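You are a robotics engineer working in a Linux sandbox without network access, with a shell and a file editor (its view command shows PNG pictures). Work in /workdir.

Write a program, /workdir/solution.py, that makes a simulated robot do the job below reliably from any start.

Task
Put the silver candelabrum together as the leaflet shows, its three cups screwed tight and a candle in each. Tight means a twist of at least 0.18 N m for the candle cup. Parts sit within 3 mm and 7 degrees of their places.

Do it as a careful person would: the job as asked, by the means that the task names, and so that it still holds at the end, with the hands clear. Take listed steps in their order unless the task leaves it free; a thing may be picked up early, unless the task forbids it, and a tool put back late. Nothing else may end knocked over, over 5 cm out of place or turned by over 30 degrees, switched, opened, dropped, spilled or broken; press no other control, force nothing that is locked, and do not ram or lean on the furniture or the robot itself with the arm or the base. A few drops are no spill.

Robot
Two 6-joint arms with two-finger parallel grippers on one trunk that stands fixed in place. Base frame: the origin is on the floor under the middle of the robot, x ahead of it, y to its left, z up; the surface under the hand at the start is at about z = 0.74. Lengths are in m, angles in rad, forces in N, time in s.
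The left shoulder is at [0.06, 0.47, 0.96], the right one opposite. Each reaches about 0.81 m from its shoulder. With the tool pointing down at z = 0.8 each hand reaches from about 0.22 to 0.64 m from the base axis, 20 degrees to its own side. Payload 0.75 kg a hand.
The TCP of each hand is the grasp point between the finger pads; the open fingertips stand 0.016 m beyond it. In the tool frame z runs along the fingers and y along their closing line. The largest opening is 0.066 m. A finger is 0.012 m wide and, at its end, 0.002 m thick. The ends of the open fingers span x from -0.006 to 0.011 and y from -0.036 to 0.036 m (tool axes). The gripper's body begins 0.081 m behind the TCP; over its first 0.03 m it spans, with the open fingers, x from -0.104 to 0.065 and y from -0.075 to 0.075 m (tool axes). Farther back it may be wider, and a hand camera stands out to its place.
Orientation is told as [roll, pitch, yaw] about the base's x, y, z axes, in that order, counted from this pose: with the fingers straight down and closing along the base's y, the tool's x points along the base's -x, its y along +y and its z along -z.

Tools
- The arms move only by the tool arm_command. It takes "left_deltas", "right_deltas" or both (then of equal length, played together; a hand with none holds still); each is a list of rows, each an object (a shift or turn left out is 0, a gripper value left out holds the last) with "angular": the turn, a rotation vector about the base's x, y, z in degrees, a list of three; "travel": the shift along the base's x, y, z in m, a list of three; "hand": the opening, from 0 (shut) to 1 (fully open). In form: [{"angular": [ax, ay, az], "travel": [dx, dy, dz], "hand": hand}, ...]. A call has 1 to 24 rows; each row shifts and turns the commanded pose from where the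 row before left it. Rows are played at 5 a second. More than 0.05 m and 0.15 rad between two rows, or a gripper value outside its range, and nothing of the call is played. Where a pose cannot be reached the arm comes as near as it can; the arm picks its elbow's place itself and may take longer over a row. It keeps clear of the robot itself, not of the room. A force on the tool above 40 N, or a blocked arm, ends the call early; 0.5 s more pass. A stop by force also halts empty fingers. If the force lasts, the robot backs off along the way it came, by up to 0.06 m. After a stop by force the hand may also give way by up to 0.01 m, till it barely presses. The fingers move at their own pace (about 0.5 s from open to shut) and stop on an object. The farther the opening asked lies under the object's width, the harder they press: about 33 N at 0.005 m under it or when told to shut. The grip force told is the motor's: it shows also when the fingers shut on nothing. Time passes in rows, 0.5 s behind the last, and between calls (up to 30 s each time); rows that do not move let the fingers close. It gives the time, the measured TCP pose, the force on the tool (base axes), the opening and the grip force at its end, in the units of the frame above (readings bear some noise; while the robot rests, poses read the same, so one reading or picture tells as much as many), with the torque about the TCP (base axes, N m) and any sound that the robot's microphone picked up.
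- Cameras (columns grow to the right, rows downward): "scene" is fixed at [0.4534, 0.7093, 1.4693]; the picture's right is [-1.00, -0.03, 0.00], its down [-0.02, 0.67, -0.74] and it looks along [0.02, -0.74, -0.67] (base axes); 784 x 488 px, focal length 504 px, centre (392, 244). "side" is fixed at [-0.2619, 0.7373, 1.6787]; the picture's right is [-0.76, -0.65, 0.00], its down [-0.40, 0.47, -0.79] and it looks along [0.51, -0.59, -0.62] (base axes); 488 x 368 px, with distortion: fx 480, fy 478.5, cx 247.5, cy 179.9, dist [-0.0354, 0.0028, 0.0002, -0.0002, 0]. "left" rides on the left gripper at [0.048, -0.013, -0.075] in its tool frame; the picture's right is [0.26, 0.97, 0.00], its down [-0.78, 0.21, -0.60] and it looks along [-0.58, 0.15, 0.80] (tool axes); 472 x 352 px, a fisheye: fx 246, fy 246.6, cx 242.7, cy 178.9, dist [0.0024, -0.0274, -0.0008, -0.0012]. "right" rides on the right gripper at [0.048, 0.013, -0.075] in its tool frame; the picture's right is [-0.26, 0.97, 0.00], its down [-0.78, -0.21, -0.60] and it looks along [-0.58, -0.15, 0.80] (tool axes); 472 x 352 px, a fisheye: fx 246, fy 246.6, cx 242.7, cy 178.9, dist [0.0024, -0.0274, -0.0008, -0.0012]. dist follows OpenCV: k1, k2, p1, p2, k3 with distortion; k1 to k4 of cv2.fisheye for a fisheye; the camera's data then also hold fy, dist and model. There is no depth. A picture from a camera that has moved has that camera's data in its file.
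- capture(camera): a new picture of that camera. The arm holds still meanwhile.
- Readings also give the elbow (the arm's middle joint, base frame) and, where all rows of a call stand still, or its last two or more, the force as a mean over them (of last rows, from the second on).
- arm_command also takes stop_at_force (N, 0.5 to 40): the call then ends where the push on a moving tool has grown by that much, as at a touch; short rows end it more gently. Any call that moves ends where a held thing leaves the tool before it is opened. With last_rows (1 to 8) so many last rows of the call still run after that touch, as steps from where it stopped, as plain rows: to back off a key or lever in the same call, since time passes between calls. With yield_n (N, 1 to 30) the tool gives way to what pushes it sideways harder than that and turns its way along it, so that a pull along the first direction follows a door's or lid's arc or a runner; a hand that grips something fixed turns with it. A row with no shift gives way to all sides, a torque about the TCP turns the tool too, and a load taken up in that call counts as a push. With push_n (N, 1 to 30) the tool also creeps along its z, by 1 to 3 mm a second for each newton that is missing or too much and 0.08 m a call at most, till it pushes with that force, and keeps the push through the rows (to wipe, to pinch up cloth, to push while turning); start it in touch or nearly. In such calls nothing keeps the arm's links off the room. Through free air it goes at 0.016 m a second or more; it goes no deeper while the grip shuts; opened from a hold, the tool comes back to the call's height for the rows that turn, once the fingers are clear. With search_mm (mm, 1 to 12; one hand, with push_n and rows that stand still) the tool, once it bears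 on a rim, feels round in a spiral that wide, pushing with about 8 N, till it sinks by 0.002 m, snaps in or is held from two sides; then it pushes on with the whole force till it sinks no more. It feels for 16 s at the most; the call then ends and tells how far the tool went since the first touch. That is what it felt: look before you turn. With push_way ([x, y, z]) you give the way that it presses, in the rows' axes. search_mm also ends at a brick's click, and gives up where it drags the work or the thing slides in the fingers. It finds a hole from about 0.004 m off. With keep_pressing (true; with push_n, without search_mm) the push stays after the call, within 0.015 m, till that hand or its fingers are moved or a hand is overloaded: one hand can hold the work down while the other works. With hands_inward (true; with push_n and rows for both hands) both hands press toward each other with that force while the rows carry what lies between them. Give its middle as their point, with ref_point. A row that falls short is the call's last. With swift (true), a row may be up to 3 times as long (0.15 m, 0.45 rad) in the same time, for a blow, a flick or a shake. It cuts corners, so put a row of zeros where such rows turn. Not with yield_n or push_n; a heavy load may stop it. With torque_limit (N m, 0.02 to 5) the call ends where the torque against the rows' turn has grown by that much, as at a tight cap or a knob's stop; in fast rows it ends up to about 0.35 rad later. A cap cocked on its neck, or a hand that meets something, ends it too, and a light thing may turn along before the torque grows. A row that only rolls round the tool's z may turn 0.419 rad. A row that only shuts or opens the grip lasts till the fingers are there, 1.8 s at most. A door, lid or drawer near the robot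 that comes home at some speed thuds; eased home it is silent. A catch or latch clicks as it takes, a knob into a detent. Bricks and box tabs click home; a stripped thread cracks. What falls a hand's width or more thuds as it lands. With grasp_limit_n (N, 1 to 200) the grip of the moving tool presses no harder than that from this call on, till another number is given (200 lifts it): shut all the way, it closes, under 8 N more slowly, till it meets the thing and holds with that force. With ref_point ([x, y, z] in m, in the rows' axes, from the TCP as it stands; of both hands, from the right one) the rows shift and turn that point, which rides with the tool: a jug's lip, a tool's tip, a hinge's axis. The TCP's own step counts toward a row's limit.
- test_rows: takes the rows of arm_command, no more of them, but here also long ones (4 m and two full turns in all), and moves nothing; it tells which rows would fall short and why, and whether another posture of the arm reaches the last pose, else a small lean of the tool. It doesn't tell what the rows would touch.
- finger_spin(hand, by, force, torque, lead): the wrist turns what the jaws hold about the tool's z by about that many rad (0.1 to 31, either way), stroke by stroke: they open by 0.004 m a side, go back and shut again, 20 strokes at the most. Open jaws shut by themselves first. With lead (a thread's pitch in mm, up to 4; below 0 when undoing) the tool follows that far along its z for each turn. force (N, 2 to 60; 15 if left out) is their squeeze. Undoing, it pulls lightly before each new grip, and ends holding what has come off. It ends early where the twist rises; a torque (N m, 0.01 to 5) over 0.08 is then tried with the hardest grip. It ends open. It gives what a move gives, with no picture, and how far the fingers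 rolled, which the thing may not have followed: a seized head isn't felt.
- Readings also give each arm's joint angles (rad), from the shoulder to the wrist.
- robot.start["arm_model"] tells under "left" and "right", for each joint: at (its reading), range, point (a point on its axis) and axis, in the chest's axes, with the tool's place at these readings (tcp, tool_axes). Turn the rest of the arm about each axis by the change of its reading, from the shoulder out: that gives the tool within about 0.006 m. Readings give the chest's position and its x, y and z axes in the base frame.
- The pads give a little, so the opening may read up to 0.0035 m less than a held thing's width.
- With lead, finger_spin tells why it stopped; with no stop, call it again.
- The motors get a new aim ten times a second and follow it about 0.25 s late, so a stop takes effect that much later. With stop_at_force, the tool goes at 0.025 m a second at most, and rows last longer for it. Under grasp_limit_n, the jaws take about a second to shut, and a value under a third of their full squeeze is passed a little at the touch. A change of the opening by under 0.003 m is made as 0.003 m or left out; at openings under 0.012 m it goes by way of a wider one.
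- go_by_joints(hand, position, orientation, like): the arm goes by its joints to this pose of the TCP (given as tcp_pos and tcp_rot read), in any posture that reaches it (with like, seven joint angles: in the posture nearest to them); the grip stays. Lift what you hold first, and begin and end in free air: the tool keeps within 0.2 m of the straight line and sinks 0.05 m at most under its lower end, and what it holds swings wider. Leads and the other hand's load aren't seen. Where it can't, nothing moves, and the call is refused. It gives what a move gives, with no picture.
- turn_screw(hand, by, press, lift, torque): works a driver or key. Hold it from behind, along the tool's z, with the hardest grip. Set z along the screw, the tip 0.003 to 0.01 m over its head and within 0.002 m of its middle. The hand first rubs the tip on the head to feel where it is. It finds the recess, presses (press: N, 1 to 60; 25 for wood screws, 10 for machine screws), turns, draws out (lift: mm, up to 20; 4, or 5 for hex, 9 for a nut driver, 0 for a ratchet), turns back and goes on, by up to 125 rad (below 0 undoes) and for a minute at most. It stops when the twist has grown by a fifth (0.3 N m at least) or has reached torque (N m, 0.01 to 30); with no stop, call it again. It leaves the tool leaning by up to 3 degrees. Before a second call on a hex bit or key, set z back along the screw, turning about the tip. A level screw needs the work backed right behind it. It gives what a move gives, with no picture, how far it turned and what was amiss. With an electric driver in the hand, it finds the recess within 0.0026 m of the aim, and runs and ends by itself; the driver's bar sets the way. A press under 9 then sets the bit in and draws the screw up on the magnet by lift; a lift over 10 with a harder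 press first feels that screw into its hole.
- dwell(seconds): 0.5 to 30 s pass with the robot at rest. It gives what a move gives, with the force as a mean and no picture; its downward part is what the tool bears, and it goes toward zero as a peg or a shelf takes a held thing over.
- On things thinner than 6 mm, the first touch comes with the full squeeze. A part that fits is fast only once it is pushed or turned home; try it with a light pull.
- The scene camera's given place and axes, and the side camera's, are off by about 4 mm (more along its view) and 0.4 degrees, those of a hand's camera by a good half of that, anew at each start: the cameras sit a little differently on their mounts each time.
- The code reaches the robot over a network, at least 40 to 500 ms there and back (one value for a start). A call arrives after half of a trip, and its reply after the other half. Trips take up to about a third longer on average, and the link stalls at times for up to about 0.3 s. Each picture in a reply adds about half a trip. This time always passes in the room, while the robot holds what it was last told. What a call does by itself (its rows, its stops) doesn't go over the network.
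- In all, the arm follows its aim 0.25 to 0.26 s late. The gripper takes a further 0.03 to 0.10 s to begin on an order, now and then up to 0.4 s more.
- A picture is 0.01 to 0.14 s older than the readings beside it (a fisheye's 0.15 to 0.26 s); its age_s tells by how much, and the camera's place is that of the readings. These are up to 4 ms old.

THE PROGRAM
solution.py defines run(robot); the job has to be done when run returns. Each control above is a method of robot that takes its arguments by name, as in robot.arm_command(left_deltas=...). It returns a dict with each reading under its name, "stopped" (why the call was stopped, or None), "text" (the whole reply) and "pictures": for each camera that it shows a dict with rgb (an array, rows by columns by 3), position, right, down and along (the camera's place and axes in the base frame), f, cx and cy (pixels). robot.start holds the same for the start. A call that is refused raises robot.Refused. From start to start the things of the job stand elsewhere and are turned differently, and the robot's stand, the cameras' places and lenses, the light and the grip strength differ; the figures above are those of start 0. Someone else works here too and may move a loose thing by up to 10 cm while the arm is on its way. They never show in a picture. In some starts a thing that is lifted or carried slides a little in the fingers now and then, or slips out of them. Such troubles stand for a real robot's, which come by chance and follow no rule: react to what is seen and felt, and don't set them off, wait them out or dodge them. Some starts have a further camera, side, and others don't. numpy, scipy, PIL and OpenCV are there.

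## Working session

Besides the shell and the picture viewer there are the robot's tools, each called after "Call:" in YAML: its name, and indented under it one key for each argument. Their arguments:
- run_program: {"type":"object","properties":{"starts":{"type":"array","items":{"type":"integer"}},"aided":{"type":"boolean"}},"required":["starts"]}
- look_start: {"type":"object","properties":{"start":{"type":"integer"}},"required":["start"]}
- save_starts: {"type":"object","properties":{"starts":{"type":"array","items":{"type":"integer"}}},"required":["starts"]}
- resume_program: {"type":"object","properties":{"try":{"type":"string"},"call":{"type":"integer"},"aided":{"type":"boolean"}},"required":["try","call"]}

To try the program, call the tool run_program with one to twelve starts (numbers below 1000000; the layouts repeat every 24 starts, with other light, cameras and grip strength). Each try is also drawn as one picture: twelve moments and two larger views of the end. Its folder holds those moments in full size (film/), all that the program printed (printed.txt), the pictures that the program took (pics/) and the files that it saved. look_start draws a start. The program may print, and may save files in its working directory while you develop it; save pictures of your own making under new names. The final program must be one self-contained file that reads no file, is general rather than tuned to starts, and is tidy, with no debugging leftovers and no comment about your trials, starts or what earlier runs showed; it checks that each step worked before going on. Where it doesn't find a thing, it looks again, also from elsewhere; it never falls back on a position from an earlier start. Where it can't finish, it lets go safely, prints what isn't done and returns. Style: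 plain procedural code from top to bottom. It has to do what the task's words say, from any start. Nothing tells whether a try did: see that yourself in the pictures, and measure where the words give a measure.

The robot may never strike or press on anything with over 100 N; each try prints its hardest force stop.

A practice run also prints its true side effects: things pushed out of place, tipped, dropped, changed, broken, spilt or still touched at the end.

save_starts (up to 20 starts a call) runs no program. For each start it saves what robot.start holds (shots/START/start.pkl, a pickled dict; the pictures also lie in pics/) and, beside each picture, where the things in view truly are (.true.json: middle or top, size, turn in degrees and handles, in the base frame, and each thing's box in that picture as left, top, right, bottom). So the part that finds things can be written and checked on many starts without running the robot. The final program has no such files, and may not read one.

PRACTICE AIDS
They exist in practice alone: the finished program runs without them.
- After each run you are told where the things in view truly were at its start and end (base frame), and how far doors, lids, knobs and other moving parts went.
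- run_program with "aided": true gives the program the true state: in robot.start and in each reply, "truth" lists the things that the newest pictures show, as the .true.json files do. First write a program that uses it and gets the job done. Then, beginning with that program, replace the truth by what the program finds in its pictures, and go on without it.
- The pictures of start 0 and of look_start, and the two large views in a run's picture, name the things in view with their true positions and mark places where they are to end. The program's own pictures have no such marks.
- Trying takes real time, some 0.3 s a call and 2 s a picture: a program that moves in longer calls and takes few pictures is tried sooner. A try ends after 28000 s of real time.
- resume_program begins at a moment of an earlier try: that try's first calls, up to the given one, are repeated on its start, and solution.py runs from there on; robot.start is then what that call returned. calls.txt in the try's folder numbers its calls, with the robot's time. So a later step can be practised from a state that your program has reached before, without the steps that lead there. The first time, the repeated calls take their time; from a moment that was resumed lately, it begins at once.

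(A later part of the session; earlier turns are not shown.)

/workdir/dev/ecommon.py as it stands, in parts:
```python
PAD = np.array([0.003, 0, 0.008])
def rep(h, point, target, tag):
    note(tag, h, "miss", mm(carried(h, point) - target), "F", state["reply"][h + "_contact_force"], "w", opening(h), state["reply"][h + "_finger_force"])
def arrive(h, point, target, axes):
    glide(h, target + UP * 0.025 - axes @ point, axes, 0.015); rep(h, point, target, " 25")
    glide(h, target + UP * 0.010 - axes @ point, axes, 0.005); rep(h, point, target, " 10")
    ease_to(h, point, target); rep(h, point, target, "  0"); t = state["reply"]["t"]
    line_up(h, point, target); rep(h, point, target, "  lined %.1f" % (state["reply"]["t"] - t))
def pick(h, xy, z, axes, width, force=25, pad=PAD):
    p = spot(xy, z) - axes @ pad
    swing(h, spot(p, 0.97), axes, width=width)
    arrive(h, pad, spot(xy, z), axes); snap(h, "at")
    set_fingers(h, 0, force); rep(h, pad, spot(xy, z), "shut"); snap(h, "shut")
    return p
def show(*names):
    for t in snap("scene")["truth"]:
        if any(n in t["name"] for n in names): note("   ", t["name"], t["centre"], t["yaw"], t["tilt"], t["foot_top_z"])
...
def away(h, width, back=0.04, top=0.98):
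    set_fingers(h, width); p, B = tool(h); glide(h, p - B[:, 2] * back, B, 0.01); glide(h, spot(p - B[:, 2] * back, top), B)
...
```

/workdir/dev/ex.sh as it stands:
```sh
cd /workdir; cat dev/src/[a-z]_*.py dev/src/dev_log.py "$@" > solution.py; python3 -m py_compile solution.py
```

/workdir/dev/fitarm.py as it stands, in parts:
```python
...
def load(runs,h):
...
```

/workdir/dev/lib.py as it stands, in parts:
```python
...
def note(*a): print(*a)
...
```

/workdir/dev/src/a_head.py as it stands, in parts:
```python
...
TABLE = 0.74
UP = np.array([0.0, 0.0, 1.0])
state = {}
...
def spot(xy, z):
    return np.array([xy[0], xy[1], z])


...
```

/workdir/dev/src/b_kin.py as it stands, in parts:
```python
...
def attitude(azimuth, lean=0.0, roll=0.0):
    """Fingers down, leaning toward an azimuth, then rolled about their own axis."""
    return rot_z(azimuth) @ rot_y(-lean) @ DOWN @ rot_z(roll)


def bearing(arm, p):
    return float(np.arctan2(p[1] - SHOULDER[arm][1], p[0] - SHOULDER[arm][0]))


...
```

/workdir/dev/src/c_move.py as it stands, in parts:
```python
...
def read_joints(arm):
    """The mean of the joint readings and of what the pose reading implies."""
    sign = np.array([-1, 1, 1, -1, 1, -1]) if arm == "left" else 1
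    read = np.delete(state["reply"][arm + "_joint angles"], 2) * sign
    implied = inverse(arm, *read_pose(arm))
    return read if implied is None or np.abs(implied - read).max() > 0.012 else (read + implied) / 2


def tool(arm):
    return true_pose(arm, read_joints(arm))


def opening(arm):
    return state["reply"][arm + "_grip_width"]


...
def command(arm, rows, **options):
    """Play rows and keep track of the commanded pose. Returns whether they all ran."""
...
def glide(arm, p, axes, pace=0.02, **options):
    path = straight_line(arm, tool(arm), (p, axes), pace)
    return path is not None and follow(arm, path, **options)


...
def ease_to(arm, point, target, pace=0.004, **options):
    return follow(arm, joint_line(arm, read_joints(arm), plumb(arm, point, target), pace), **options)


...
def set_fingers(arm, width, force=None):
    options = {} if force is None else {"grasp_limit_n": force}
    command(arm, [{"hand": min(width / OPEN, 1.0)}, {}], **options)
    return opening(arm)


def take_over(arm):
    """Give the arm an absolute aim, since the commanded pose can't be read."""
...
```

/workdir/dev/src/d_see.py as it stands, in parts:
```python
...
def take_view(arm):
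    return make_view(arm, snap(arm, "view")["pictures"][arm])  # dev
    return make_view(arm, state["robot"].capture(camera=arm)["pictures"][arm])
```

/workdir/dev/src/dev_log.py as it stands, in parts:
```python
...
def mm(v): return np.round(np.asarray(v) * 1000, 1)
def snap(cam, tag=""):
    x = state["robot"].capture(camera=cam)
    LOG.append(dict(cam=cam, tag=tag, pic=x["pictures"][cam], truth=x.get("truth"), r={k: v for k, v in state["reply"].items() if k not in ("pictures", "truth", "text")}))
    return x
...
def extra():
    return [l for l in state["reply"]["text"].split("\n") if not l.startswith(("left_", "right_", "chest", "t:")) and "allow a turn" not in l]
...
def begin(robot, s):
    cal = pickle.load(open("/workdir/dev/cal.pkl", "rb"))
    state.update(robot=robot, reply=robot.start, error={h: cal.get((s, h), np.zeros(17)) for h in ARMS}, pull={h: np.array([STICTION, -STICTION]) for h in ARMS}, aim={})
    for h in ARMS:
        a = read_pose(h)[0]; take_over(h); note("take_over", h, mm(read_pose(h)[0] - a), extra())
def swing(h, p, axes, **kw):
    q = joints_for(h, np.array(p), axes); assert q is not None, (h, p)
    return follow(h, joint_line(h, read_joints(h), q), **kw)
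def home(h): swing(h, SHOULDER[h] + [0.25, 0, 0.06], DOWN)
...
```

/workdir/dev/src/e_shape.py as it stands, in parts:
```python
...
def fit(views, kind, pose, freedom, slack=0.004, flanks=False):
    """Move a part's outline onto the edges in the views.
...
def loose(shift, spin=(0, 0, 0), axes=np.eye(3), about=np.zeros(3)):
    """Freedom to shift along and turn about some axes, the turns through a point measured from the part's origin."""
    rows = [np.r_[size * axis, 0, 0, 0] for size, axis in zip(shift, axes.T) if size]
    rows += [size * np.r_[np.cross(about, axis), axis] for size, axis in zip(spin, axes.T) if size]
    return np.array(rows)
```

```bash
cd /workdir; ls runs | tail -20; python3 - <<'E'
import json,glob
for t in json.load(open(sorted(glob.glob('shots/0/pics/*scene*.true.json'))[0])) if 1 else []:
    print(t)
E
cat dev/sheet.py dev/show.py
```

```text
003_start0
004_start0
004_start17
004_start9
005_start9
006_start17
006_start9
007_start9
008_start9
009_start9
010_start9
011_start9
012_start0
012_start13
012_start17
012_start2
012_start6
012_start9
time_s
things
import sys,pickle,numpy as np
from PIL import Image, ImageDraw
def sheet(ims,out='/workdir/v/a.png',cols=3,labels=None,scale=1):
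    ims=[Image.fromarray(i) if isinstance(i,np.ndarray) else i for i in ims]
    if scale!=1: ims=[i.resize((int(i.width*scale),int(i.height*scale)),Image.LANCZOS) for i in ims]
    w=max(i.width for i in ims);h=max(i.height for i in ims)
    W=Image.new('RGB',(w*cols,h*((len(ims)+cols-1)//cols)))
    for k,i in enumerate(ims):
        W.paste(i,((k%cols)*w,(k//cols)*h))
        if labels: ImageDraw.Draw(W).text(((k%cols)*w+3,(k//cols)*h+3),str(labels[k]),fill='yellow')
    W.save(out)
import sys,pickle
sys.path.insert(0,'/workdir/dev')
from sheet import sheet
L=pickle.load(open(sys.argv[1]+'/log.pkl','rb'))
if len(sys.argv)==2:
    print([(i,l['cam'],l['tag']) for i,l in enumerate(L)])
else:
    idx=[int(a) for a in sys.argv[2].split(',')]
    sheet([L[i]['pic']['rgb'] for i in idx],cols=int(sys.argv[3]) if len(sys.argv)>3 else 3,labels=[f"{i} {L[i]['cam']} {L[i]['tag']}" for i in idx],scale=float(sys.argv[4]) if len(sys.argv)>4 else 1)
```

View /workdir/start0/pics/000_scene.png

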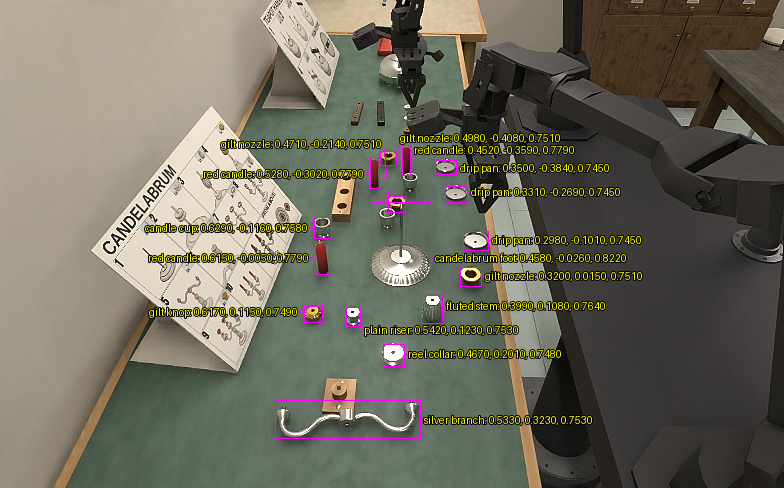

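```bash
cd /workdir; ls dev; cat dev/e7.py; ls runs/011_start9; tail -60 runs/011_start9/out.txt; head -3 runs/011_start9/calls.txt; grep -n "" runs/011_start9/calls.txt | awk 'NR>215 && NR<260' | cut -c1-140
```

```text
an1.py
an2.py
an3.py
an4.py
base_body.py
cal.pkl
cal2.pkl
design.py
e5.py
e6.py
e7.py
e8.py
ecommon.py
ex.sh
fitarm.py
fitarm2.py
fitarm3.py
kin.py
lib.py
mk.sh
p2.py
p3.py
p4.py
pnp.py
pnp_004_start0.pkl
pnp_004_start17.pkl
pnp_004_start9.pkl
pnp_006_start17.pkl
pnp_006_start9.pkl
probe_body.py
sheet.py
show.py
src
t_cal.py
vis.py
def main(robot):
    begin(robot, 9)
    F = np.array([0.3669, -0.1097]); h = "left"
    swing(h, [0.45, 0.2, 1.0], attitude(np.radians(-100), np.radians(45), np.radians(-60)))
    A = choose(h, (.552, .241), .753, 35, offs=(20, 40)); gz = 0.013
    p = pick(h, (.552, .241), TABLE + gz, A, 0.045)
    glide(h, spot(p, 0.97), A); snap(h, "lifted")
    B = attitude(bearing(h, F), np.radians(35))
    thread(h, PAD + B.T @ (-UP * gz), spot(F, .9035), B, 0.868)
    away(h, 0.04); show("branch", "foot", "riser"); snap("right", "out")
    home(h)
    h = "right"; A = attitude(bearing(h, F)); gz = 0.0095
    swing(h, [.3, -.3, 1.0], A)
    for xy, S, top, seat in [((.321, -.33), F, .9035, .893), ((.588, -.32), None, .8815, .870)]:
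        A = attitude(bearing(h, xy))
        p = pick(h, xy, TABLE + gz, A, 0.066)
        glide(h, spot(p, 0.95), A); snap(h, "lifted")
        if S is None:
            a = np.radians(truth("branch")[0]["yaw"]); S = F - .1 * np.array([np.cos(a), np.sin(a)])
        A = attitude(bearing(h, S))
        thread(h, PAD + A.T @ (-UP * gz), spot(S, top), A, seat)
        snap(h, "down"); away(h, 0.066, top=0.95); snap(h, "out"); show("branch", "foot", "pan")
    swing(h, [0.30, -0.27, 0.98], attitude(np.radians(65), np.radians(45)))
    h = "left"; gz = 0.026
    A = choose(h, (.420, .134), .766, 35, offs=(-40, -60))
    p = pick(h, (.420, .134), TABLE + gz, A, 0.05)
    glide(h, spot(p, 0.97), A); snap(h, "lifted")
    point = PAD + B.T @ (-UP * gz); mouth = spot(F, .9035)
    swing(h, mouth + UP * .03 - B @ point, B)
    arrive(h, point, mouth + UP * .003, B); snap(h, "over"); snap("right", "over")
    for d in (.002, .005, .008, .011):
        ease_to(h, point, mouth - UP * d, 0.002, learn=False); rep(h, point, mouth, "press %g" % d); note(extra())
    snap(h, "pressed"); snap("right", "pressed")
    set_fingers(h, 0.05); snap("right", "open"); away(h, 0.05); snap("right", "out"); show("cup", "foot"); home(h)
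calls.txt
film
film.png
log.pkl
out.txt
pics
printed.txt
solution.py
 312.6   0 left miss [-1.3 -0.1  0.8] F [0.8, -3.5, 3.7] w 0.0197 20.9
 316.4   lined 3.8 left miss [0.3 0.4 0.5] F [1.5, -1.5, 0.0] w 0.0197 21.2
 319.4    feel 0.0 [ 0.1 -0.3 -3.3]
 323.1    feel 0.0016 [-0.4 -0.7 -7.4]
 325.5   down left miss [-0.3 -1.1  3. ] F [0.4, -1.7, 3.8] w 0.0195 21.0
 327.1   down left miss [-0.6 -1.4  3.4] F [2.7, -5.9, 4.3] w 0.0195 21.5
 332.8     candelabrum foot [0.367, -0.109, 0.822] -13.0 0 [0.74, 0.903]
 332.8     silver branch [0.367, -0.109, 0.856] -177.0 0 [0.83, 0.881]
 332.8     plain riser [0.367, -0.109, 0.879] -144.0 0 [0.866, 0.892]
 347.8  25 right miss [-1.3 -0.2 24.1] F [2.9, 0.3, 4.0] w 0.0659 0.0
 349.4  10 right miss [-0.5 -0.5  9.1] F [0.8, -0.6, 4.6] w 0.0659 0.0
 350.9   0 right miss [-1.1 -0.5 -0. ] F [-4.5, -3.7, 7.8] w 0.0659 0.0
 353.8   lined 2.9 right miss [-0.3 -0.1 -0.1] F [-4.5, -2.7, 10.6] w 0.0659 0.0
 355.6 shut right miss [ 0.8  1.  -0. ] F [-1.5, -0.9, 3.8] w 0.0518 20.9
 363.3  25 right miss [ 0.1  2.2 27.7] F [3.0, 1.7, 4.1] w 0.0518 20.8
 365.1  10 right miss [-0.9  0.6  7.8] F [-4.8, -4.2, -0.8] w 0.0518 20.3
 366.2   0 right miss [0.3 0.1 1.1] F [2.5, 1.4, 3.4] w 0.0518 20.8
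 366.2   lined 0.0 right miss [0.3 0.1 1.1] F [2.5, 1.4, 3.4] w 0.0518 20.8
 369.4    feel 0.0 [ 0.6  0.6 -7.1]
 374.4     candelabrum foot [0.367, -0.109, 0.822] -13.0 0 [0.74, 0.903]
 374.4     silver branch [0.367, -0.109, 0.856] -177.0 0 [0.83, 0.881]
 374.4     drip pan [0.367, -0.109, 0.897] -167.0 0 [0.892, 0.902]
 374.4     drip pan [0.325, 0.171, 0.745] 40.0 0 [0.74, 0.75]
 374.4     drip pan [0.588, -0.32, 0.745] 113.0 0 [0.74, 0.75]
 381.7  25 right miss [ 0.7  0.2 26.8] F [4.4, -0.2, 3.2] w 0.0658 0.0
 383.5  10 right miss [-1.9 -0.6  6.2] F [-13.1, -3.4, 1.3] w 0.0658 0.1
 384.6   0 right miss [-1.8 -0.8 -0.4] F [-12.2, -3.5, 3.6] w 0.0658 0.0
 388.5   lined 3.9 right miss [ 0.  -0.3  0.2] F [-5.9, -2.3, -0.1] w 0.0658 0.1
 390.7 shut right miss [1.8 0.1 0.7] F [-6.6, -1.1, 0.5] w 0.0517 21.0
 398.8  25 right miss [ 0.2 -0.3 24.5] F [3.5, 4.2, 4.0] w 0.0517 21.1
 400.3  10 right miss [ 0.6 -0.  11.2] F [2.6, 2.9, 4.6] w 0.0517 20.8
 402.1   0 right miss [ 1.1  0.3 -0.3] F [3.3, 2.5, 4.4] w 0.0517 21.2
 405.9   lined 3.8 right miss [0.2 0.3 0.5] F [7.5, 6.3, 1.8] w 0.0517 20.6
 409.1    feel 0.0 [-0.1 -0.3 -6.2]
 410.6   down right miss [0.4 0.7 3.7] F [8.1, 7.2, 10.9] w 0.0517 21.0
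 415.5     candelabrum foot [0.367, -0.109, 0.822] -13.0 0 [0.74, 0.903]
 415.5     silver branch [0.366, -0.109, 0.856] -176.0 0 [0.83, 0.882]
 415.5     drip pan [0.366, -0.109, 0.897] -166.0 0 [0.892, 0.902]
 415.5     drip pan [0.325, 0.171, 0.745] 40.0 0 [0.74, 0.75]
 415.5     drip pan [0.482, -0.144, 0.745] 16.0 0 [0.74, 0.75]
 427.6  25 left miss [ 0.5  1.2 24.9] F [3.2, -0.8, 3.0] w 0.0505 0.1
 429.4  10 left miss [-1.2  2.4  8. ] F [-1.5, 2.3, 2.8] w 0.0505 0.1
 430.5   0 left miss [ 0.8 -0.9  1.9] F [-4.7, 3.7, 4.3] w 0.0505 0.1
 434.4   lined 3.9 left miss [-0.9  0.1  1.6] F [-2.7, 1.9, -1.6] w 0.0505 0.2
 436.6 shut left miss [-0.8 -1.1  2.5] F [-2.1, 0.3, -0.4] w 0.0322 20.3
 440.6 left 11 {} stopped in row 11 (left hand): the held thing left the tool; the commanded pose is now the measured one []
 445.1  25 left miss [ 1.4 -2.  33. ] F [0.7, -4.6, 3.1] w 0.0 14.8
 447.1  10 left miss [ 1.  -0.3 14. ] F [0.4, -2.2, 3.8] w 0.0 14.6
 449.0   0 left miss [-1.4 -0.7 -0. ] F [-2.7, 2.8, 0.6] w 0.0 14.3
 452.9   lined 3.9 left miss [-0.8 -0.1  0.8] F [-3.3, 6.4, -3.4] w 0.0 13.7
 455.4 press 0.002 left miss [ 1.7 -0.3 -0.5] F [-0.2, 0.7, 2.6] w 0.0 14.1
 455.4 []
 457.0 press 0.005 left miss [-2.  -2.8 -3.9] F [2.4, -3.0, 4.1] w 0.0 14.6
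 457.0 []
 458.8 press 0.008 left miss [ 1.   0.1 -9.6] F [2.4, -5.7, 2.6] w 0.0 14.6
 458.8 []
 459.7 press 0.011 left miss [ -1.3  -1.2 -10.2] F [1.2, -4.0, 3.5] w 0.0 14.7
 459.7 []
 466.8     candelabrum foot [0.367, -0.109, 0.822] -13.0 0 [0.74, 0.903]
 466.8     candle cup [0.59, 0.063, 0.758] 171.0 0 [0.74, 0.776]
1 0.9 s go_by_joints
2 1.8 s go_by_joints
3 5.8 s arm_command
216:216 342.5 s arm_command
217:217 344.3 s arm_command
218:218 347.8 s arm_command
219:219 349.4 s arm_command
220:220 350.9 s arm_command
221:221 351.9 s arm_command
222:222 352.9 s arm_command
223:223 353.8 s arm_command
224:224 354.1 s capture
225:225 355.6 s arm_command
226:226 355.9 s capture
227:227 359.0 s arm_command
228:228 359.2 s capture
229:229 361.9 s arm_command
230:230 363.3 s arm_command
231:231 365.1 s arm_command
232:232 366.2 s arm_command
233:233 366.5 s capture
234:234 366.9 s capture
235:235 369.4 s arm_command
236:236 369.6 s capture
237:237 370.0 s capture
238:238 371.5 s arm_command
239:239 373.2 s arm_command
240:240 374.4 s arm_command
241:241 374.7 s capture
242:242 375.1 s capture
243:243 378.1 s arm_command
244:244 381.7 s arm_command
245:245 383.5 s arm_command
246:246 384.6 s arm_command
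247:247 385.6 s arm_command
248:248 386.6 s arm_command
249:249 387.5 s arm_command
250:250 388.5 s arm_command
251:251 388.7 s capture
252:252 390.7 s arm_command
253:253 391.0 s capture
254:254 394.1 s arm_command
255:255 394.3 s capture
256:256 394.7 s capture
257:257 397.4 s arm_command
258:258 398.8 s arm_command
259:259 400.3 s arm_command
```

```bash
cd /workdir; python3 - <<'E'
import json,glob
for t in json.load(open(sorted(glob.glob('shots/9/pics/*scene*.true.json'))[0]))['things']:
    print({k:v for k,v in t.items() if k!='box'})
E
```

```text
{'name': 'candelabrum foot', 'centre': [0.335, -0.169, 0.822], 'size': [0.124, 0.124, 0.164], 'yaw': -11.0, 'tilt': 0, 'foot_top_z': [0.74, 0.903]}
{'name': 'reel collar', 'centre': [0.322, 0.359, 0.748], 'size': [0.037, 0.035, 0.016], 'yaw': 144.0, 'tilt': 0, 'foot_top_z': [0.74, 0.756]}
{'name': 'fluted stem', 'centre': [0.355, 0.291, 0.764], 'size': [0.04, 0.038, 0.048], 'yaw': -178.0, 'tilt': 0, 'foot_top_z': [0.74, 0.788]}
{'name': 'gilt knop', 'centre': [0.488, 0.149, 0.749], 'size': [0.033, 0.032, 0.018], 'yaw': 62.0, 'tilt': 0, 'foot_top_z': [0.74, 0.758]}
{'name': 'silver branch', 'centre': [0.51, 0.423, 0.753], 'size': [0.224, 0.025, 0.051], 'yaw': 153.0, 'tilt': 90, 'foot_top_z': [0.74, 0.765]}
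{'name': 'plain riser', 'centre': [0.552, 0.241, 0.753], 'size': [0.025, 0.025, 0.026], 'yaw': -69.0, 'tilt': 0, 'foot_top_z': [0.74, 0.766]}
{'name': 'drip pan', 'centre': [0.321, -0.33, 0.745], 'size': [0.053, 0.053, 0.01], 'yaw': 173.0, 'tilt': 0, 'foot_top_z': [0.74, 0.75]}
{'name': 'gilt nozzle', 'centre': [0.459, -0.025, 0.751], 'size': [0.04, 0.04, 0.022], 'yaw': 25.0, 'tilt': 0, 'foot_top_z': [0.74, 0.762]}
{'name': 'red candle', 'centre': [0.457, -0.275, 0.779], 'size': [0.02, 0.02, 0.078], 'yaw': -109.0, 'tilt': 0, 'foot_top_z': [0.74, 0.818]}
{'name': 'drip pan', 'centre': [0.325, 0.171, 0.745], 'size': [0.053, 0.053, 0.01], 'yaw': 40.0, 'tilt': 0, 'foot_top_z': [0.74, 0.75]}
{'name': 'gilt nozzle', 'centre': [0.384, -0.002, 0.751], 'size': [0.04, 0.04, 0.022], 'yaw': 57.0, 'tilt': 0, 'foot_top_z': [0.74, 0.762]}
{'name': 'red candle', 'centre': [0.549, -0.016, 0.779], 'size': [0.02, 0.02, 0.078], 'yaw': 132.0, 'tilt': 0, 'foot_top_z': [0.74, 0.818]}
{'name': 'drip pan', 'centre': [0.588, -0.32, 0.745], 'size': [0.053, 0.053, 0.01], 'yaw': 113.0, 'tilt': 0, 'foot_top_z': [0.74, 0.75]}
{'name': 'gilt nozzle', 'centre': [0.656, -0.229, 0.751], 'size': [0.04, 0.04, 0.022], 'yaw': 91.0, 'tilt': 0, 'foot_top_z': [0.74, 0.762]}
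{'name': 'red candle', 'centre': [0.593, 0.145, 0.779], 'size': [0.02, 0.02, 0.078], 'yaw': 178.0, 'tilt': 0, 'foot_top_z': [0.74, 0.818]}
{'name': 'candle cup', 'centre': [0.59, 0.063, 0.758], 'size': [0.034, 0.034, 0.036], 'yaw': 171.0, 'tilt': 0, 'foot_top_z': [0.74, 0.776]}
```

```bash
cd /workdir; cat > dev/e9.py <<'E'
def put(h, point, target, A, width):
    swing(h, target + UP * .06 - A @ point, A); arrive(h, point, target + UP * .002, A); ease_to(h, point, target - UP * .002, 0.002, learn=False); away(h, width, top=0.95)
def main(robot):
    begin(robot, 9)
    F = np.array([0.3669, -0.1097]); gz = 0.026
    home("right"); h = "left"
    swing(h, [0.40, 0.2, 1.0], attitude(np.radians(-40)))
    A = attitude(bearing(h, (.42, .134)))
    p = pick(h, (.420, .134), TABLE + gz, A, 0.05)
    glide(h, spot(p, 0.88), A); snap(h, "lifted")
    A = attitude(bearing(h, (.29, 0)))
    put(h, PAD + A.T @ (-UP * gz), spot((.29, 0), TABLE), A, 0.05); home(h)
    swing(h, [0.36, 0.08, 0.99], attitude(np.radians(-85), np.radians(45)))
    h = "right"; A = attitude(bearing(h, (.29, 0)))
    swing(h, [.28, -.2, 1.02], A)
    p = pick(h, (.29, 0), TABLE + gz, A, 0.05)
    glide(h, spot(p, 0.97), A); snap(h, "lifted")
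    B = attitude(bearing(h, F)); point = PAD + B.T @ (-UP * gz); mouth = spot(F, .9035)
    swing(h, mouth + UP * .03 - B @ point, B)
    arrive(h, point, mouth + UP * .003, B); snap(h, "over"); snap("left", "over")
    for d in (.002, .005, .008):
        ease_to(h, point, mouth - UP * d, 0.002, learn=False); rep(h, point, mouth, "press %g" % d); note(extra())
    snap(h, "pressed"); snap("left", "pressed")
    for k in range(3):
        state["reply"] = robot.finger_spin(hand=h, by=31, force=15, torque=0.3, lead=1.0)
        note(extra()); note({k: v for k, v in state["reply"].items() if k not in ("text", "pictures", "truth") and not k.startswith(("left_", "chest"))}); rep(h, point, mouth, "spun"); snap(h, "spun"); snap("left", "spun"); show("cup", "foot", "branch", "pan")
        if state["reply"]["stopped"]: break
E
dev/ex.sh dev/ecommon.py dev/e9.py
```

```text
bash: dev/ex.sh: Permission denied
```

Call:
resume_program:
  try: "011_start9"
  call: 242
  aided: true

```text
start 9: the program ran to its end; ended at 510 s after 73 calls; force stops 0; side effects: none; picture: runs/013_start9/film.png
truly, at the start (base frame, m): candelabrum foot middle [0.335, -0.169, 0.822], turned -11.0 degrees; reel collar middle [0.322, 0.359, 0.748], turned 144.0 degrees; fluted stem middle [0.355, 0.291, 0.764], turned -178.0 degrees; gilt knop middle [0.488, 0.149, 0.749], turned 62.0 degrees; silver branch middle [0.51, 0.423, 0.753], turned 153.0 degrees; plain riser middle [0.552, 0.241, 0.753], turned -69.0 degrees; drip pan middle [0.321, -0.33, 0.745], turned 173.0 degrees; gilt nozzle middle [0.459, -0.025, 0.751], turned 25.0 degrees; red candle middle [0.457, -0.275, 0.779], turned -109.0 degrees; drip pan middle [0.325, 0.171, 0.745], turned 40.0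 degrees; gilt nozzle middle [0.384, -0.002, 0.751], turned 57.0 degrees; red candle middle [0.549, -0.016, 0.779], turned 132.0 degrees; drip pan middle [0.588, -0.32, 0.745], turned 113.0 degrees; gilt nozzle middle [0.656, -0.229, 0.751], turned 91.0 degrees; red candle middle [0.593, 0.145, 0.779], turned 178.0 degrees; candle cup middle [0.59, 0.063, 0.758], turned 171.0 degrees
truly, at the end (base frame, m): candelabrum foot middle [0.367, -0.11, 0.822], turned -13.0 degrees; reel collar middle [0.367, -0.109, 0.774], turned 44.0 degrees; fluted stem middle [0.367, -0.109, 0.806], turned -133.0 degrees; gilt knop middle [0.367, -0.11, 0.839], turned -12.0 degrees; silver branch middle [0.367, -0.109, 0.856], turned -179.0 degrees; plain riser middle [0.368, -0.11, 0.879], turned -145.0 degrees; drip pan middle [0.366, -0.11, 0.897], turned -169.0 degrees; gilt nozzle middle [0.459, -0.025, 0.751], turned 25.0 degrees; red candle middle [0.457, -0.275, 0.779], turned -109.0 degrees; drip pan middle [0.325, 0.171, 0.745], turned 40.0 degrees; gilt nozzle middle [0.384, -0.002, 0.751], turned 57.0 degrees; red candle middle [0.549, -0.016, 0.779], turned 132.0 degrees; drip pan middle [0.588, -0.32, 0.745], turned 113.0 degrees; gilt nozzle middle [0.656, -0.229, 0.751], turned 91.0 degrees; red candle middle [0.593, 0.145, 0.779], turned 178.0 degrees; candle cup middle [0.59, 0.063, 0.758], turned 171.0 degrees
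```

```bash
cd /workdir; chmod +x dev/*.sh; bash dev/ex.sh dev/ecommon.py dev/e9.py && tail -3 solution.py
```

```text
        state["reply"] = robot.finger_spin(hand=h, by=31, force=15, torque=0.3, lead=1.0)
        note(extra()); note({k: v for k, v in state["reply"].items() if k not in ("text", "pictures", "truth") and not k.startswith(("left_", "chest"))}); rep(h, point, mouth, "spun"); snap(h, "spun"); snap("left", "spun"); show("cup", "foot", "branch", "pan")
        if state["reply"]["stopped"]: break
```

Call:
resume_program:
  try: "011_start9"
  call: 242
  aided: true

```text
start 9: the program ran to its end; ended at 472 s after 58 calls; force stops 2, the hardest at 40 N; side effects: none; picture: runs/014_start9/film.png
truly, at the start (base frame, m): candelabrum foot middle [0.335, -0.169, 0.822], turned -11.0 degrees; reel collar middle [0.322, 0.359, 0.748], turned 144.0 degrees; fluted stem middle [0.355, 0.291, 0.764], turned -178.0 degrees; gilt knop middle [0.488, 0.149, 0.749], turned 62.0 degrees; silver branch middle [0.51, 0.423, 0.753], turned 153.0 degrees; plain riser middle [0.552, 0.241, 0.753], turned -69.0 degrees; drip pan middle [0.321, -0.33, 0.745], turned 173.0 degrees; gilt nozzle middle [0.459, -0.025, 0.751], turned 25.0 degrees; red candle middle [0.457, -0.275, 0.779], turned -109.0 degrees; drip pan middle [0.325, 0.171, 0.745], turned 40.0 degrees; gilt nozzle middle [0.384, -0.002, 0.751], turned 57.0 degrees; red candle middle [0.549, -0.016, 0.779], turned 132.0 degrees; drip pan middle [0.588, -0.32, 0.745], turned 113.0 degrees; gilt nozzle middle [0.656, -0.229, 0.751], turned 91.0 degrees; red candle middle [0.593, 0.145, 0.779], turned 178.0 degrees; candle cup middle [0.59, 0.063, 0.758], turned 171.0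 degrees
truly, at the end (base frame, m):
```

```bash
cd /workdir; d=$(ls -d runs/* | tail -1); echo $d; cut -c1-600 $d/out.txt | tail -70; python3 dev/show.py $d
```

```text
runs/014_start9
 375.9 take_over left [-0.1  0.   0. ] []
 376.9 take_over right [-0.1  0.   0.1] []
 388.8  25 left miss [-0.   0.4 24. ] F [3.0, -1.9, 3.5] w 0.0497 0.0
 390.3  10 left miss [-0.6  0.7  8.6] F [2.9, -2.0, 3.3] w 0.0497 0.0
 391.9   0 left miss [-0.9 -0.6 -1.1] F [2.2, -1.6, 3.5] w 0.0497 0.1
 392.9   lined 1.0 left miss [ 0.3  0.  -1.4] F [-1.3, -0.2, -0.2] w 0.0497 0.2
 394.7 shut left miss [ 0.6  0.7 -1.3] F [-3.6, 2.8, 0.0] w 0.0326 21.4
 401.6  25 left miss [-0.1 -0.4 26.6] F [2.6, -2.9, 2.8] w 0.0326 21.0
 403.3  10 left miss [-0.3 -0.5  9.8] F [-0.8, 1.6, 2.5] w 0.0326 20.8
 404.9   0 left miss [ 0.2  0.9 -0.4] F [0.7, -1.8, 2.1] w 0.0326 21.6
 408.7   lined 3.8 left miss [ 0.1  0.5 -1.3] F [0.1, -0.8, -1.5] w 0.0326 21.0
 433.6 right 13 {} stopped in row 12 (right hand): the force on the tool passed its limit at 40 N (the readings are from after the stop) (hand on the other arm); the commanded pose is now the measured one []
 433.6  25 right miss [  9.7  24.4 130. ] F [-2.6, -4.0, 0.3] w 0.0497 0.1
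 439.5 right 24 {} stopped in row 24 (right hand): the force on the tool passed its limit at 40 N (the readings are from after the stop) (hand on the other arm); the commanded pose is now the measured one []
 439.5  10 right miss [ 12.1  34.3 104. ] F [-2.3, -3.9, -1.3] w 0.0497 0.1
 446.9   0 right miss [21.9 53.5 76.9] F [0.3, 4.8, 33.6] w 0.0497 0.1
 450.9   lined 4.0 right miss [ 7.1 13.6 80.7] F [4.4, 7.3, -2.7] w 0.0497 0.0
 452.6 shut right miss [ 6.  11.5 78.9] F [4.5, 8.9, -1.8] w 0.0 15.8
 458.8  25 right miss [ 0.3 -1.5 29.6] F [1.9, 3.3, 3.7] w 0.0 17.0
 460.6  10 right miss [-1.2  0.7 14.4] F [1.6, 2.1, 3.7] w 0.0 16.2
 462.5   0 right miss [ 0.2 -0.2  1.1] F [2.3, 3.2, 3.8] w 0.0 16.2
 462.5   lined 0.0 right miss [ 0.2 -0.2  1.1] F [2.3, 3.2, 3.8] w 0.0 16.2
 465.1 press 0.002 right miss [-0.5 -0.8 -1. ] F [2.9, 2.7, 3.7] w 0.0 16.6
 465.1 ['stops so far: 2, the hardest at 40 N']
 466.7 press 0.005 right miss [-0.5 -0.9 -4.8] F [2.6, 3.0, 4.0] w 0.0 16.4
 466.7 ['stops so far: 2, the hardest at 40 N']
 467.8 press 0.008 right miss [-0.3 -0.6 -7.6] F [3.2, 2.8, 3.6] w 0.0 16.2
 467.8 ['stops so far: 2, the hardest at 40 N']
 470.8 ['stops so far: 2, the hardest at 40 N', 'fingers rolled: 0.0', 'strokes: 0', 'stopped: the jaws are shut, and hold nothing']
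 470.8 {'stopped': 'the jaws are shut, and hold nothing', 't': 470.8, 'right_tcp_pos': [0.3696, -0.1138, 0.9289], 'right_tcp_rot': [0.016, 0.028, 0.897], 'right_contact_force': [1.2, 2.5, 3.4], 'right_mean force': [1.85, 1.85, 3.1], 'right_ft_torque': [-0.19, 0.15, -0.03], 'right_grip_width': 0.0, 'right_finger_force': 17.0, 'right_joint angles': [0.85, 0.463, 0.0, 1.356, 0.014, 1.354, -0.052], 'right_elbow': [0.1841, -0.33, 1.202], 'stops so far': '2, the hardest at 40 N', 'fingers rolled': 0.0, 'strokes': 0}
 470.8 spun right miss [-1.1 -0.6 -9. ] F [1.2, 2.5, 3.4] w 0.0 17.0
[(0, 'left', 'at'), (1, 'left', 'shut'), (2, 'left', 'lifted'), (3, 'right', 'at'), (4, 'right', 'shut'), (5, 'right', 'lifted'), (6, 'right', 'over'), (7, 'left', 'over'), (8, 'right', 'pressed'), (9, 'left', 'pressed'), (10, 'right', 'spun'), (11, 'left', 'spun'), (12, 'scene', '')]
```

```bash
cd /workdir; python3 - <<'E'
s=open('dev/e9.py').read()
w='    swing(h, [0.36, 0.08, 0.99], attitude(np.radians(-85), np.radians(45)))\n'
s=s.replace(w,'')
s=s.replace('    arrive(h, point, mouth + UP * .003, B); snap','    swing("left", [0.40, 0.12, 0.95], attitude(np.radians(-95), np.radians(45)))\n    arrive(h, point, mouth + UP * .003, B); snap')
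open('dev/e9.py','w').write(s)
E
bash dev/ex.sh dev/ecommon.py dev/e9.py
```

```text
(no output)
```

Call:
resume_program:
  try: "011_start9"
  call: 242
  aided: true

```text
start 9: the program ran to its end; ended at 563 s after 63 calls; force stops 0; side effects: cand cup1 is still touched; picture: runs/015_start9/film.png
truly, at the start (base frame, m): candelabrum foot middle [0.335, -0.169, 0.822], turned -11.0 degrees; reel collar middle [0.322, 0.359, 0.748], turned 144.0 degrees; fluted stem middle [0.355, 0.291, 0.764], turned -178.0 degrees; gilt knop middle [0.488, 0.149, 0.749], turned 62.0 degrees; silver branch middle [0.51, 0.423, 0.753], turned 153.0 degrees; plain riser middle [0.552, 0.241, 0.753], turned -69.0 degrees; drip pan middle [0.321, -0.33, 0.745], turned 173.0 degrees; gilt nozzle middle [0.459, -0.025, 0.751], turned 25.0 degrees; red candle middle [0.457, -0.275, 0.779], turned -109.0 degrees; drip pan middle [0.325, 0.171, 0.745], turned 40.0 degrees; gilt nozzle middle [0.384, -0.002, 0.751], turned 57.0 degrees; red candle middle [0.549, -0.016, 0.779], turned 132.0 degrees; drip pan middle [0.588, -0.32, 0.745], turned 113.0 degrees; gilt nozzle middle [0.656, -0.229, 0.751], turned 91.0 degrees; red candle middle [0.593, 0.145, 0.779], turned 178.0 degrees; candle cup middle [0.59, 0.063, 0.758], turned 171.0 degrees
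truly, at the end (base frame, m): candelabrum foot middle [0.367, -0.11, 0.822], turned -13.0 degrees; reel collar middle [0.367, -0.109, 0.774], turned 44.0 degrees; fluted stem middle [0.367, -0.109, 0.806], turned -132.0 degrees; gilt knop middle [0.367, -0.11, 0.839], turned -12.0 degrees; silver branch middle [0.367, -0.11, 0.856], turned -178.0 degrees; plain riser middle [0.367, -0.11, 0.879], turned -148.0 degrees; drip pan middle [0.287, -0.044, 0.745], turned 19.0 degrees; gilt nozzle middle [0.459, -0.025, 0.751], turned 25.0 degrees; red candle middle [0.457, -0.275, 0.779], turned -109.0 degrees; drip pan middle [0.325, 0.171, 0.745], turned 40.0 degrees; gilt nozzle middle [0.384, -0.002, 0.751], turned 57.0 degrees; red candle middle [0.549, -0.016, 0.779], turned 132.0 degrees; drip pan middle [0.588, -0.32, 0.745], turned 113.0 degrees; gilt nozzle middle [0.656, -0.229, 0.751], turned 91.0 degrees; red candle middle [0.593, 0.145, 0.779], turned 178.0 degrees; candle cup middle [0.59, 0.063, 0.758], turned 171.0 degrees
```

```bash
cd /workdir; d=$(ls -d runs/* | tail -1); echo $d; cut -c1-700 $d/out.txt | tail -n +12; python3 dev/show.py $d
```

```text
runs/015_start9
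 433.9  25 right miss [ 0.1  0.2 26.6] F [0.9, 2.7, 3.1] w 0.0497 0.1
 435.7  10 right miss [ 1.5 -2.2 10.6] F [0.1, 0.3, 2.8] w 0.0497 0.0
 437.2   0 right miss [ 0.5 -0.4  0.5] F [0.3, 0.8, 3.4] w 0.0497 0.0
 438.2   lined 1.0 right miss [0.3 0.2 0.4] F [-4.0, -8.0, -0.6] w 0.0497 0.0
 440.4 shut right miss [0.2 1.2 0.5] F [0.6, -0.2, 0.3] w 0.0326 21.3
 452.1  25 right miss [ 0.7 -1.4 23.5] F [10.9, 11.2, 2.1] w 0.0319 19.3
 453.6  10 right miss [1.1 0.4 9.4] F [2.0, 1.5, 3.8] w 0.0319 19.1
 455.2   0 right miss [ 0.6  0.1 -0.2] F [1.6, 1.2, 4.1] w 0.0319 19.2
 457.1   lined 1.9 right miss [ 0.3 -0.1 -0.7] F [-3.0, -4.1, -3.8] w 0.0319 19.7
 459.5 press 0.002 right miss [ 0.5  0.2 -2.1] F [3.3, 1.4, 2.6] w 0.0321 20.0
 459.5 []
 460.8 press 0.005 right miss [ 1.   0.3 -2.2] F [-1.7, -2.3, 11.0] w 0.0319 19.6
 460.8 []
 462.5 press 0.008 right miss [ 0.8  0.1 -2.3] F [2.7, 1.4, 16.3] w 0.0319 19.8
 462.5 []
 531.6 ['fingers rolled: 2.985', 'strokes: 5']
 531.6 {'stopped': None, 't': 531.6, 'right_tcp_pos': [0.3691, -0.1174, 0.9262], 'right_tcp_rot': [-0.047, -0.055, -2.228], 'right_contact_force': [-0.3, -1.1, 0.9], 'right_mean force': [-1.34, -1.04, 1.84], 'right_ft_torque': [0.01, -0.02, 0.06], 'right_grip_width': 0.0657, 'right_finger_force': 0.1, 'right_joint angles': [0.833, 0.473, 0.0, 1.349, 0.044, 1.377, 3.051], 'right_elbow': [0.1881, -0.3299, 1.1999], 'fingers rolled': 2.985, 'strokes': 5}
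 531.6 spun right miss [  1.1   0.1 -11.8] F [-0.3, -1.1, 0.9] w 0.0657 0.1
 531.6     candelabrum foot [0.367, -0.11, 0.822] -13.0 0 [0.74, 0.903]
 531.6     silver branch [0.367, -0.11, 0.856] -178.0 0 [0.83, 0.881]
 531.6     drip pan [0.287, -0.044, 0.745] 19.0 0 [0.74, 0.75]
 531.6     drip pan [0.325, 0.171, 0.745] 40.0 0 [0.74, 0.75]
 531.6     drip pan [0.588, -0.32, 0.745] 113.0 0 [0.74, 0.75]
 531.6     candle cup [0.59, 0.063, 0.758] 171.0 0 [0.74, 0.776]
 561.8 ['fingers rolled: 0.227', 'strokes: 3', 'stopped: the arm has no room for the strokes']
 561.8 {'stopped': 'the arm has no room for the strokes', 't': 561.8, 'right_tcp_pos': [0.368, -0.1185, 0.9265], 'right_tcp_rot': [-0.068, -0.042, -1.869], 'right_contact_force': [0.7, -0.5, 1.1], 'right_ft_torque': [0.25, -0.11, 0.03], 'right_grip_width': 0.0325, 'right_finger_force': 14.0, 'right_joint angles': [0.833, 0.473, 0.0, 1.347, 0.045, 1.388, 2.691], 'right_elbow': [0.1881, -0.3299, 1.1999], 'fingers rolled': 0.227, 'strokes': 3}
 561.8 spun right miss [ -1.3  -0.6 -11.4] F [0.7, -0.5, 1.1] w 0.0325 14.0
 561.8     candelabrum foot [0.367, -0.11, 0.822] -13.0 0 [0.74, 0.903]
 561.8     silver branch [0.367, -0.11, 0.856] -178.0 0 [0.83, 0.881]
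 561.8     drip pan [0.287, -0.044, 0.745] 19.0 0 [0.74, 0.75]
 561.8     drip pan [0.325, 0.171, 0.745] 40.0 0 [0.74, 0.75]
 561.8     drip pan [0.588, -0.32, 0.745] 113.0 0 [0.74, 0.75]
 561.8     candle cup [0.59, 0.063, 0.758] 171.0 0 [0.74, 0.776]
[(0, 'left', 'at'), (1, 'left', 'shut'), (2, 'left', 'lifted'), (3, 'right', 'at'), (4, 'right', 'shut'), (5, 'right', 'lifted'), (6, 'right', 'over'), (7, 'left', 'over'), (8, 'right', 'pressed'), (9, 'left', 'pressed'), (10, 'right', 'spun'), (11, 'left', 'spun'), (12, 'scene', ''), (13, 'right', 'spun'), (14, 'left', 'spun'), (15, 'scene', '')]
```

```bash
cd /workdir; python3 dev/show.py runs/015_start9 5,6,7,8,9,10,11,13,14 3
```

```text
(no output)
```

View /workdir/v/a.png

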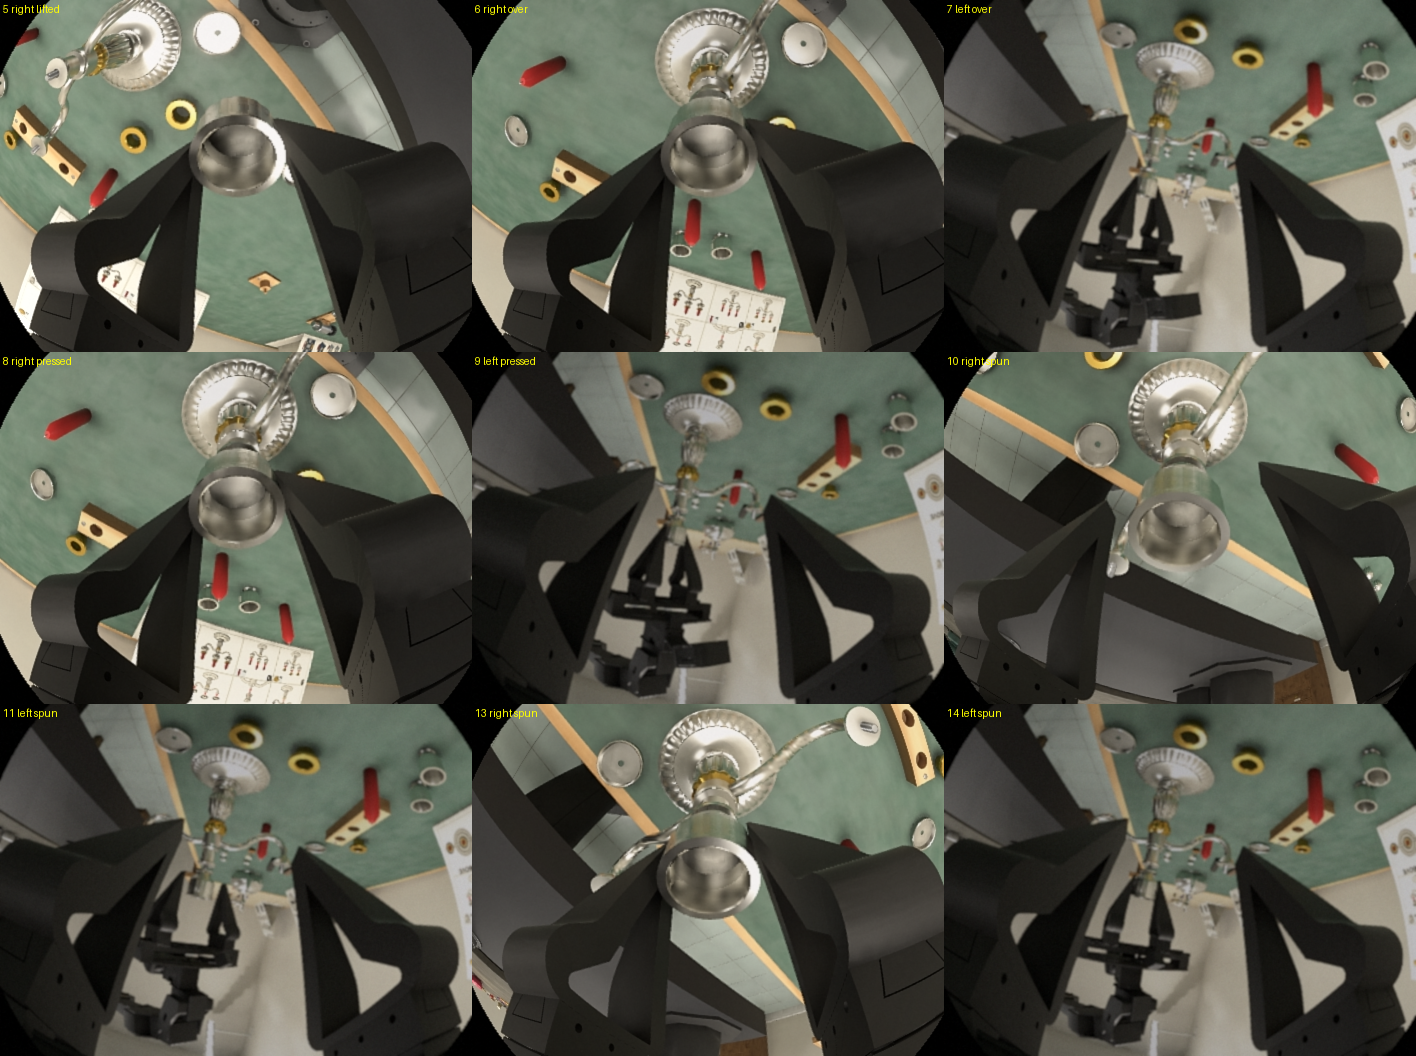

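```bash
cd /workdir; tail -22 runs/015_start9/calls.txt; cat > dev/e10.py <<'E'
def cupz(h, F, z):
    v = take_view(h); pose, share, n = fit([v], "cup", (spot(F, z), np.eye(3)), loose([.003, .003, .006]), 0.004, True)
    pose, share, n = fit([v], "cup", pose, loose([.003, .003, .006]), 0.002, True)
    note("   cup", mm(pose[0]), round(share, 2), n); return pose[0]
def roll(h, by, **kw):
    n = int(abs(by) / 0.41) + 1; z = state["aim"][h][1][:, 2]; t = state["reply"]["t"]
    ok = command(h, [{"angular": np.degrees(z * by / n).tolist()} for _ in range(n)], **kw)
    r = state["reply"]; note("roll %.2f" % by, "dt %.1f" % (r["t"] - t), "q6", read_joints(h)[5].round(3), "T", r[h + "_ft_torque"], "F", r[h + "_contact_force"], "w", opening(h), mm(tool(h)[0]), extra()); return ok
def main(robot):
    begin(robot, 9); h = "right"
    F = np.array([0.3669, -0.1097]); c = cupz(h, F, .901)
    set_fingers(h, 0, 200)
    for k in range(9):
        ok = roll(h, 2.8 - read_joints(h)[5], torque_limit=0.12)
        c = cupz(h, c, c[2])
        if not ok: break
        set_fingers(h, 0.045); c = cupz(h, c, c[2]); roll(h, -5.6); set_fingers(h, 0)
    show("foot", "branch")
    take_over(h)
    if read_joints(h)[5] > 0: set_fingers(h, 0.045); roll(h, -2.8 - read_joints(h)[5]); set_fingers(h, 0)
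    for k in range(14):
        roll(h, 0.03 if k < 8 else 0.1)
    show("foot", "branch"); snap("left")
E
bash dev/ex.sh dev/ecommon.py dev/e10.py
```

```text
284 446.1 s arm_command
285 450.9 s arm_command
286 452.1 s arm_command
287 453.6 s arm_command
288 455.2 s arm_command
289 456.2 s arm_command
290 457.1 s arm_command
291 457.4 s capture
292 457.8 s capture
293 459.5 s arm_command
294 460.8 s arm_command
295 462.5 s arm_command
296 462.8 s capture
297 463.2 s capture
298 531.6 s finger_spin
299 531.9 s capture
300 532.3 s capture
301 532.7 s capture
302 561.8 s finger_spin
303 562.0 s capture
304 562.5 s capture
305 562.8 s capture
```

Call:
resume_program:
  try: "015_start9"
  call: 294
  aided: true

```text
start 9: the program ran to its end; ended at 584 s after 76 calls; force stops 0; side effects: cand cup1 is still touched; picture: runs/016_start9/film.png
truly, at the start (base frame, m): candelabrum foot middle [0.335, -0.169, 0.822], turned -11.0 degrees; reel collar middle [0.322, 0.359, 0.748], turned 144.0 degrees; fluted stem middle [0.355, 0.291, 0.764], turned -178.0 degrees; gilt knop middle [0.488, 0.149, 0.749], turned 62.0 degrees; silver branch middle [0.51, 0.423, 0.753], turned 153.0 degrees; plain riser middle [0.552, 0.241, 0.753], turned -69.0 degrees; drip pan middle [0.321, -0.33, 0.745], turned 173.0 degrees; gilt nozzle middle [0.459, -0.025, 0.751], turned 25.0 degrees; red candle middle [0.457, -0.275, 0.779], turned -109.0 degrees; drip pan middle [0.325, 0.171, 0.745], turned 40.0 degrees; gilt nozzle middle [0.384, -0.002, 0.751], turned 57.0 degrees; red candle middle [0.549, -0.016, 0.779], turned 132.0 degrees; drip pan middle [0.588, -0.32, 0.745], turned 113.0 degrees; gilt nozzle middle [0.656, -0.229, 0.751], turned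 91.0 degrees; red candle middle [0.593, 0.145, 0.779], turned 178.0 degrees; candle cup middle [0.59, 0.063, 0.758], turned 171.0 degrees
truly, at the end (base frame, m): candelabrum foot middle [0.369, -0.107, 0.822], turned -24.0 degrees; reel collar middle [0.368, -0.106, 0.774], turned 33.0 degrees; fluted stem middle [0.369, -0.106, 0.806], turned -144.0 degrees; gilt knop middle [0.369, -0.106, 0.839], turned -23.0 degrees; silver branch middle [0.369, -0.106, 0.856], turned 171.0 degrees; plain riser middle [0.369, -0.106, 0.879], turned -167.0 degrees; drip pan middle [0.287, -0.044, 0.745], turned 19.0 degrees; gilt nozzle middle [0.459, -0.025, 0.751], turned 25.0 degrees; red candle middle [0.457, -0.275, 0.779], turned -109.0 degrees; drip pan middle [0.325, 0.171, 0.745], turned 40.0 degrees; gilt nozzle middle [0.384, -0.002, 0.751], turned 57.0 degrees; red candle middle [0.549, -0.016, 0.779], turned 132.0 degrees; drip pan middle [0.588, -0.32, 0.745], turned 113.0 degrees; gilt nozzle middle [0.656, -0.229, 0.751], turned 91.0 degrees; red candle middle [0.593, 0.145, 0.779], turned 178.0 degrees; candle cup middle [0.59, 0.063, 0.758], turned 171.0 degrees
```

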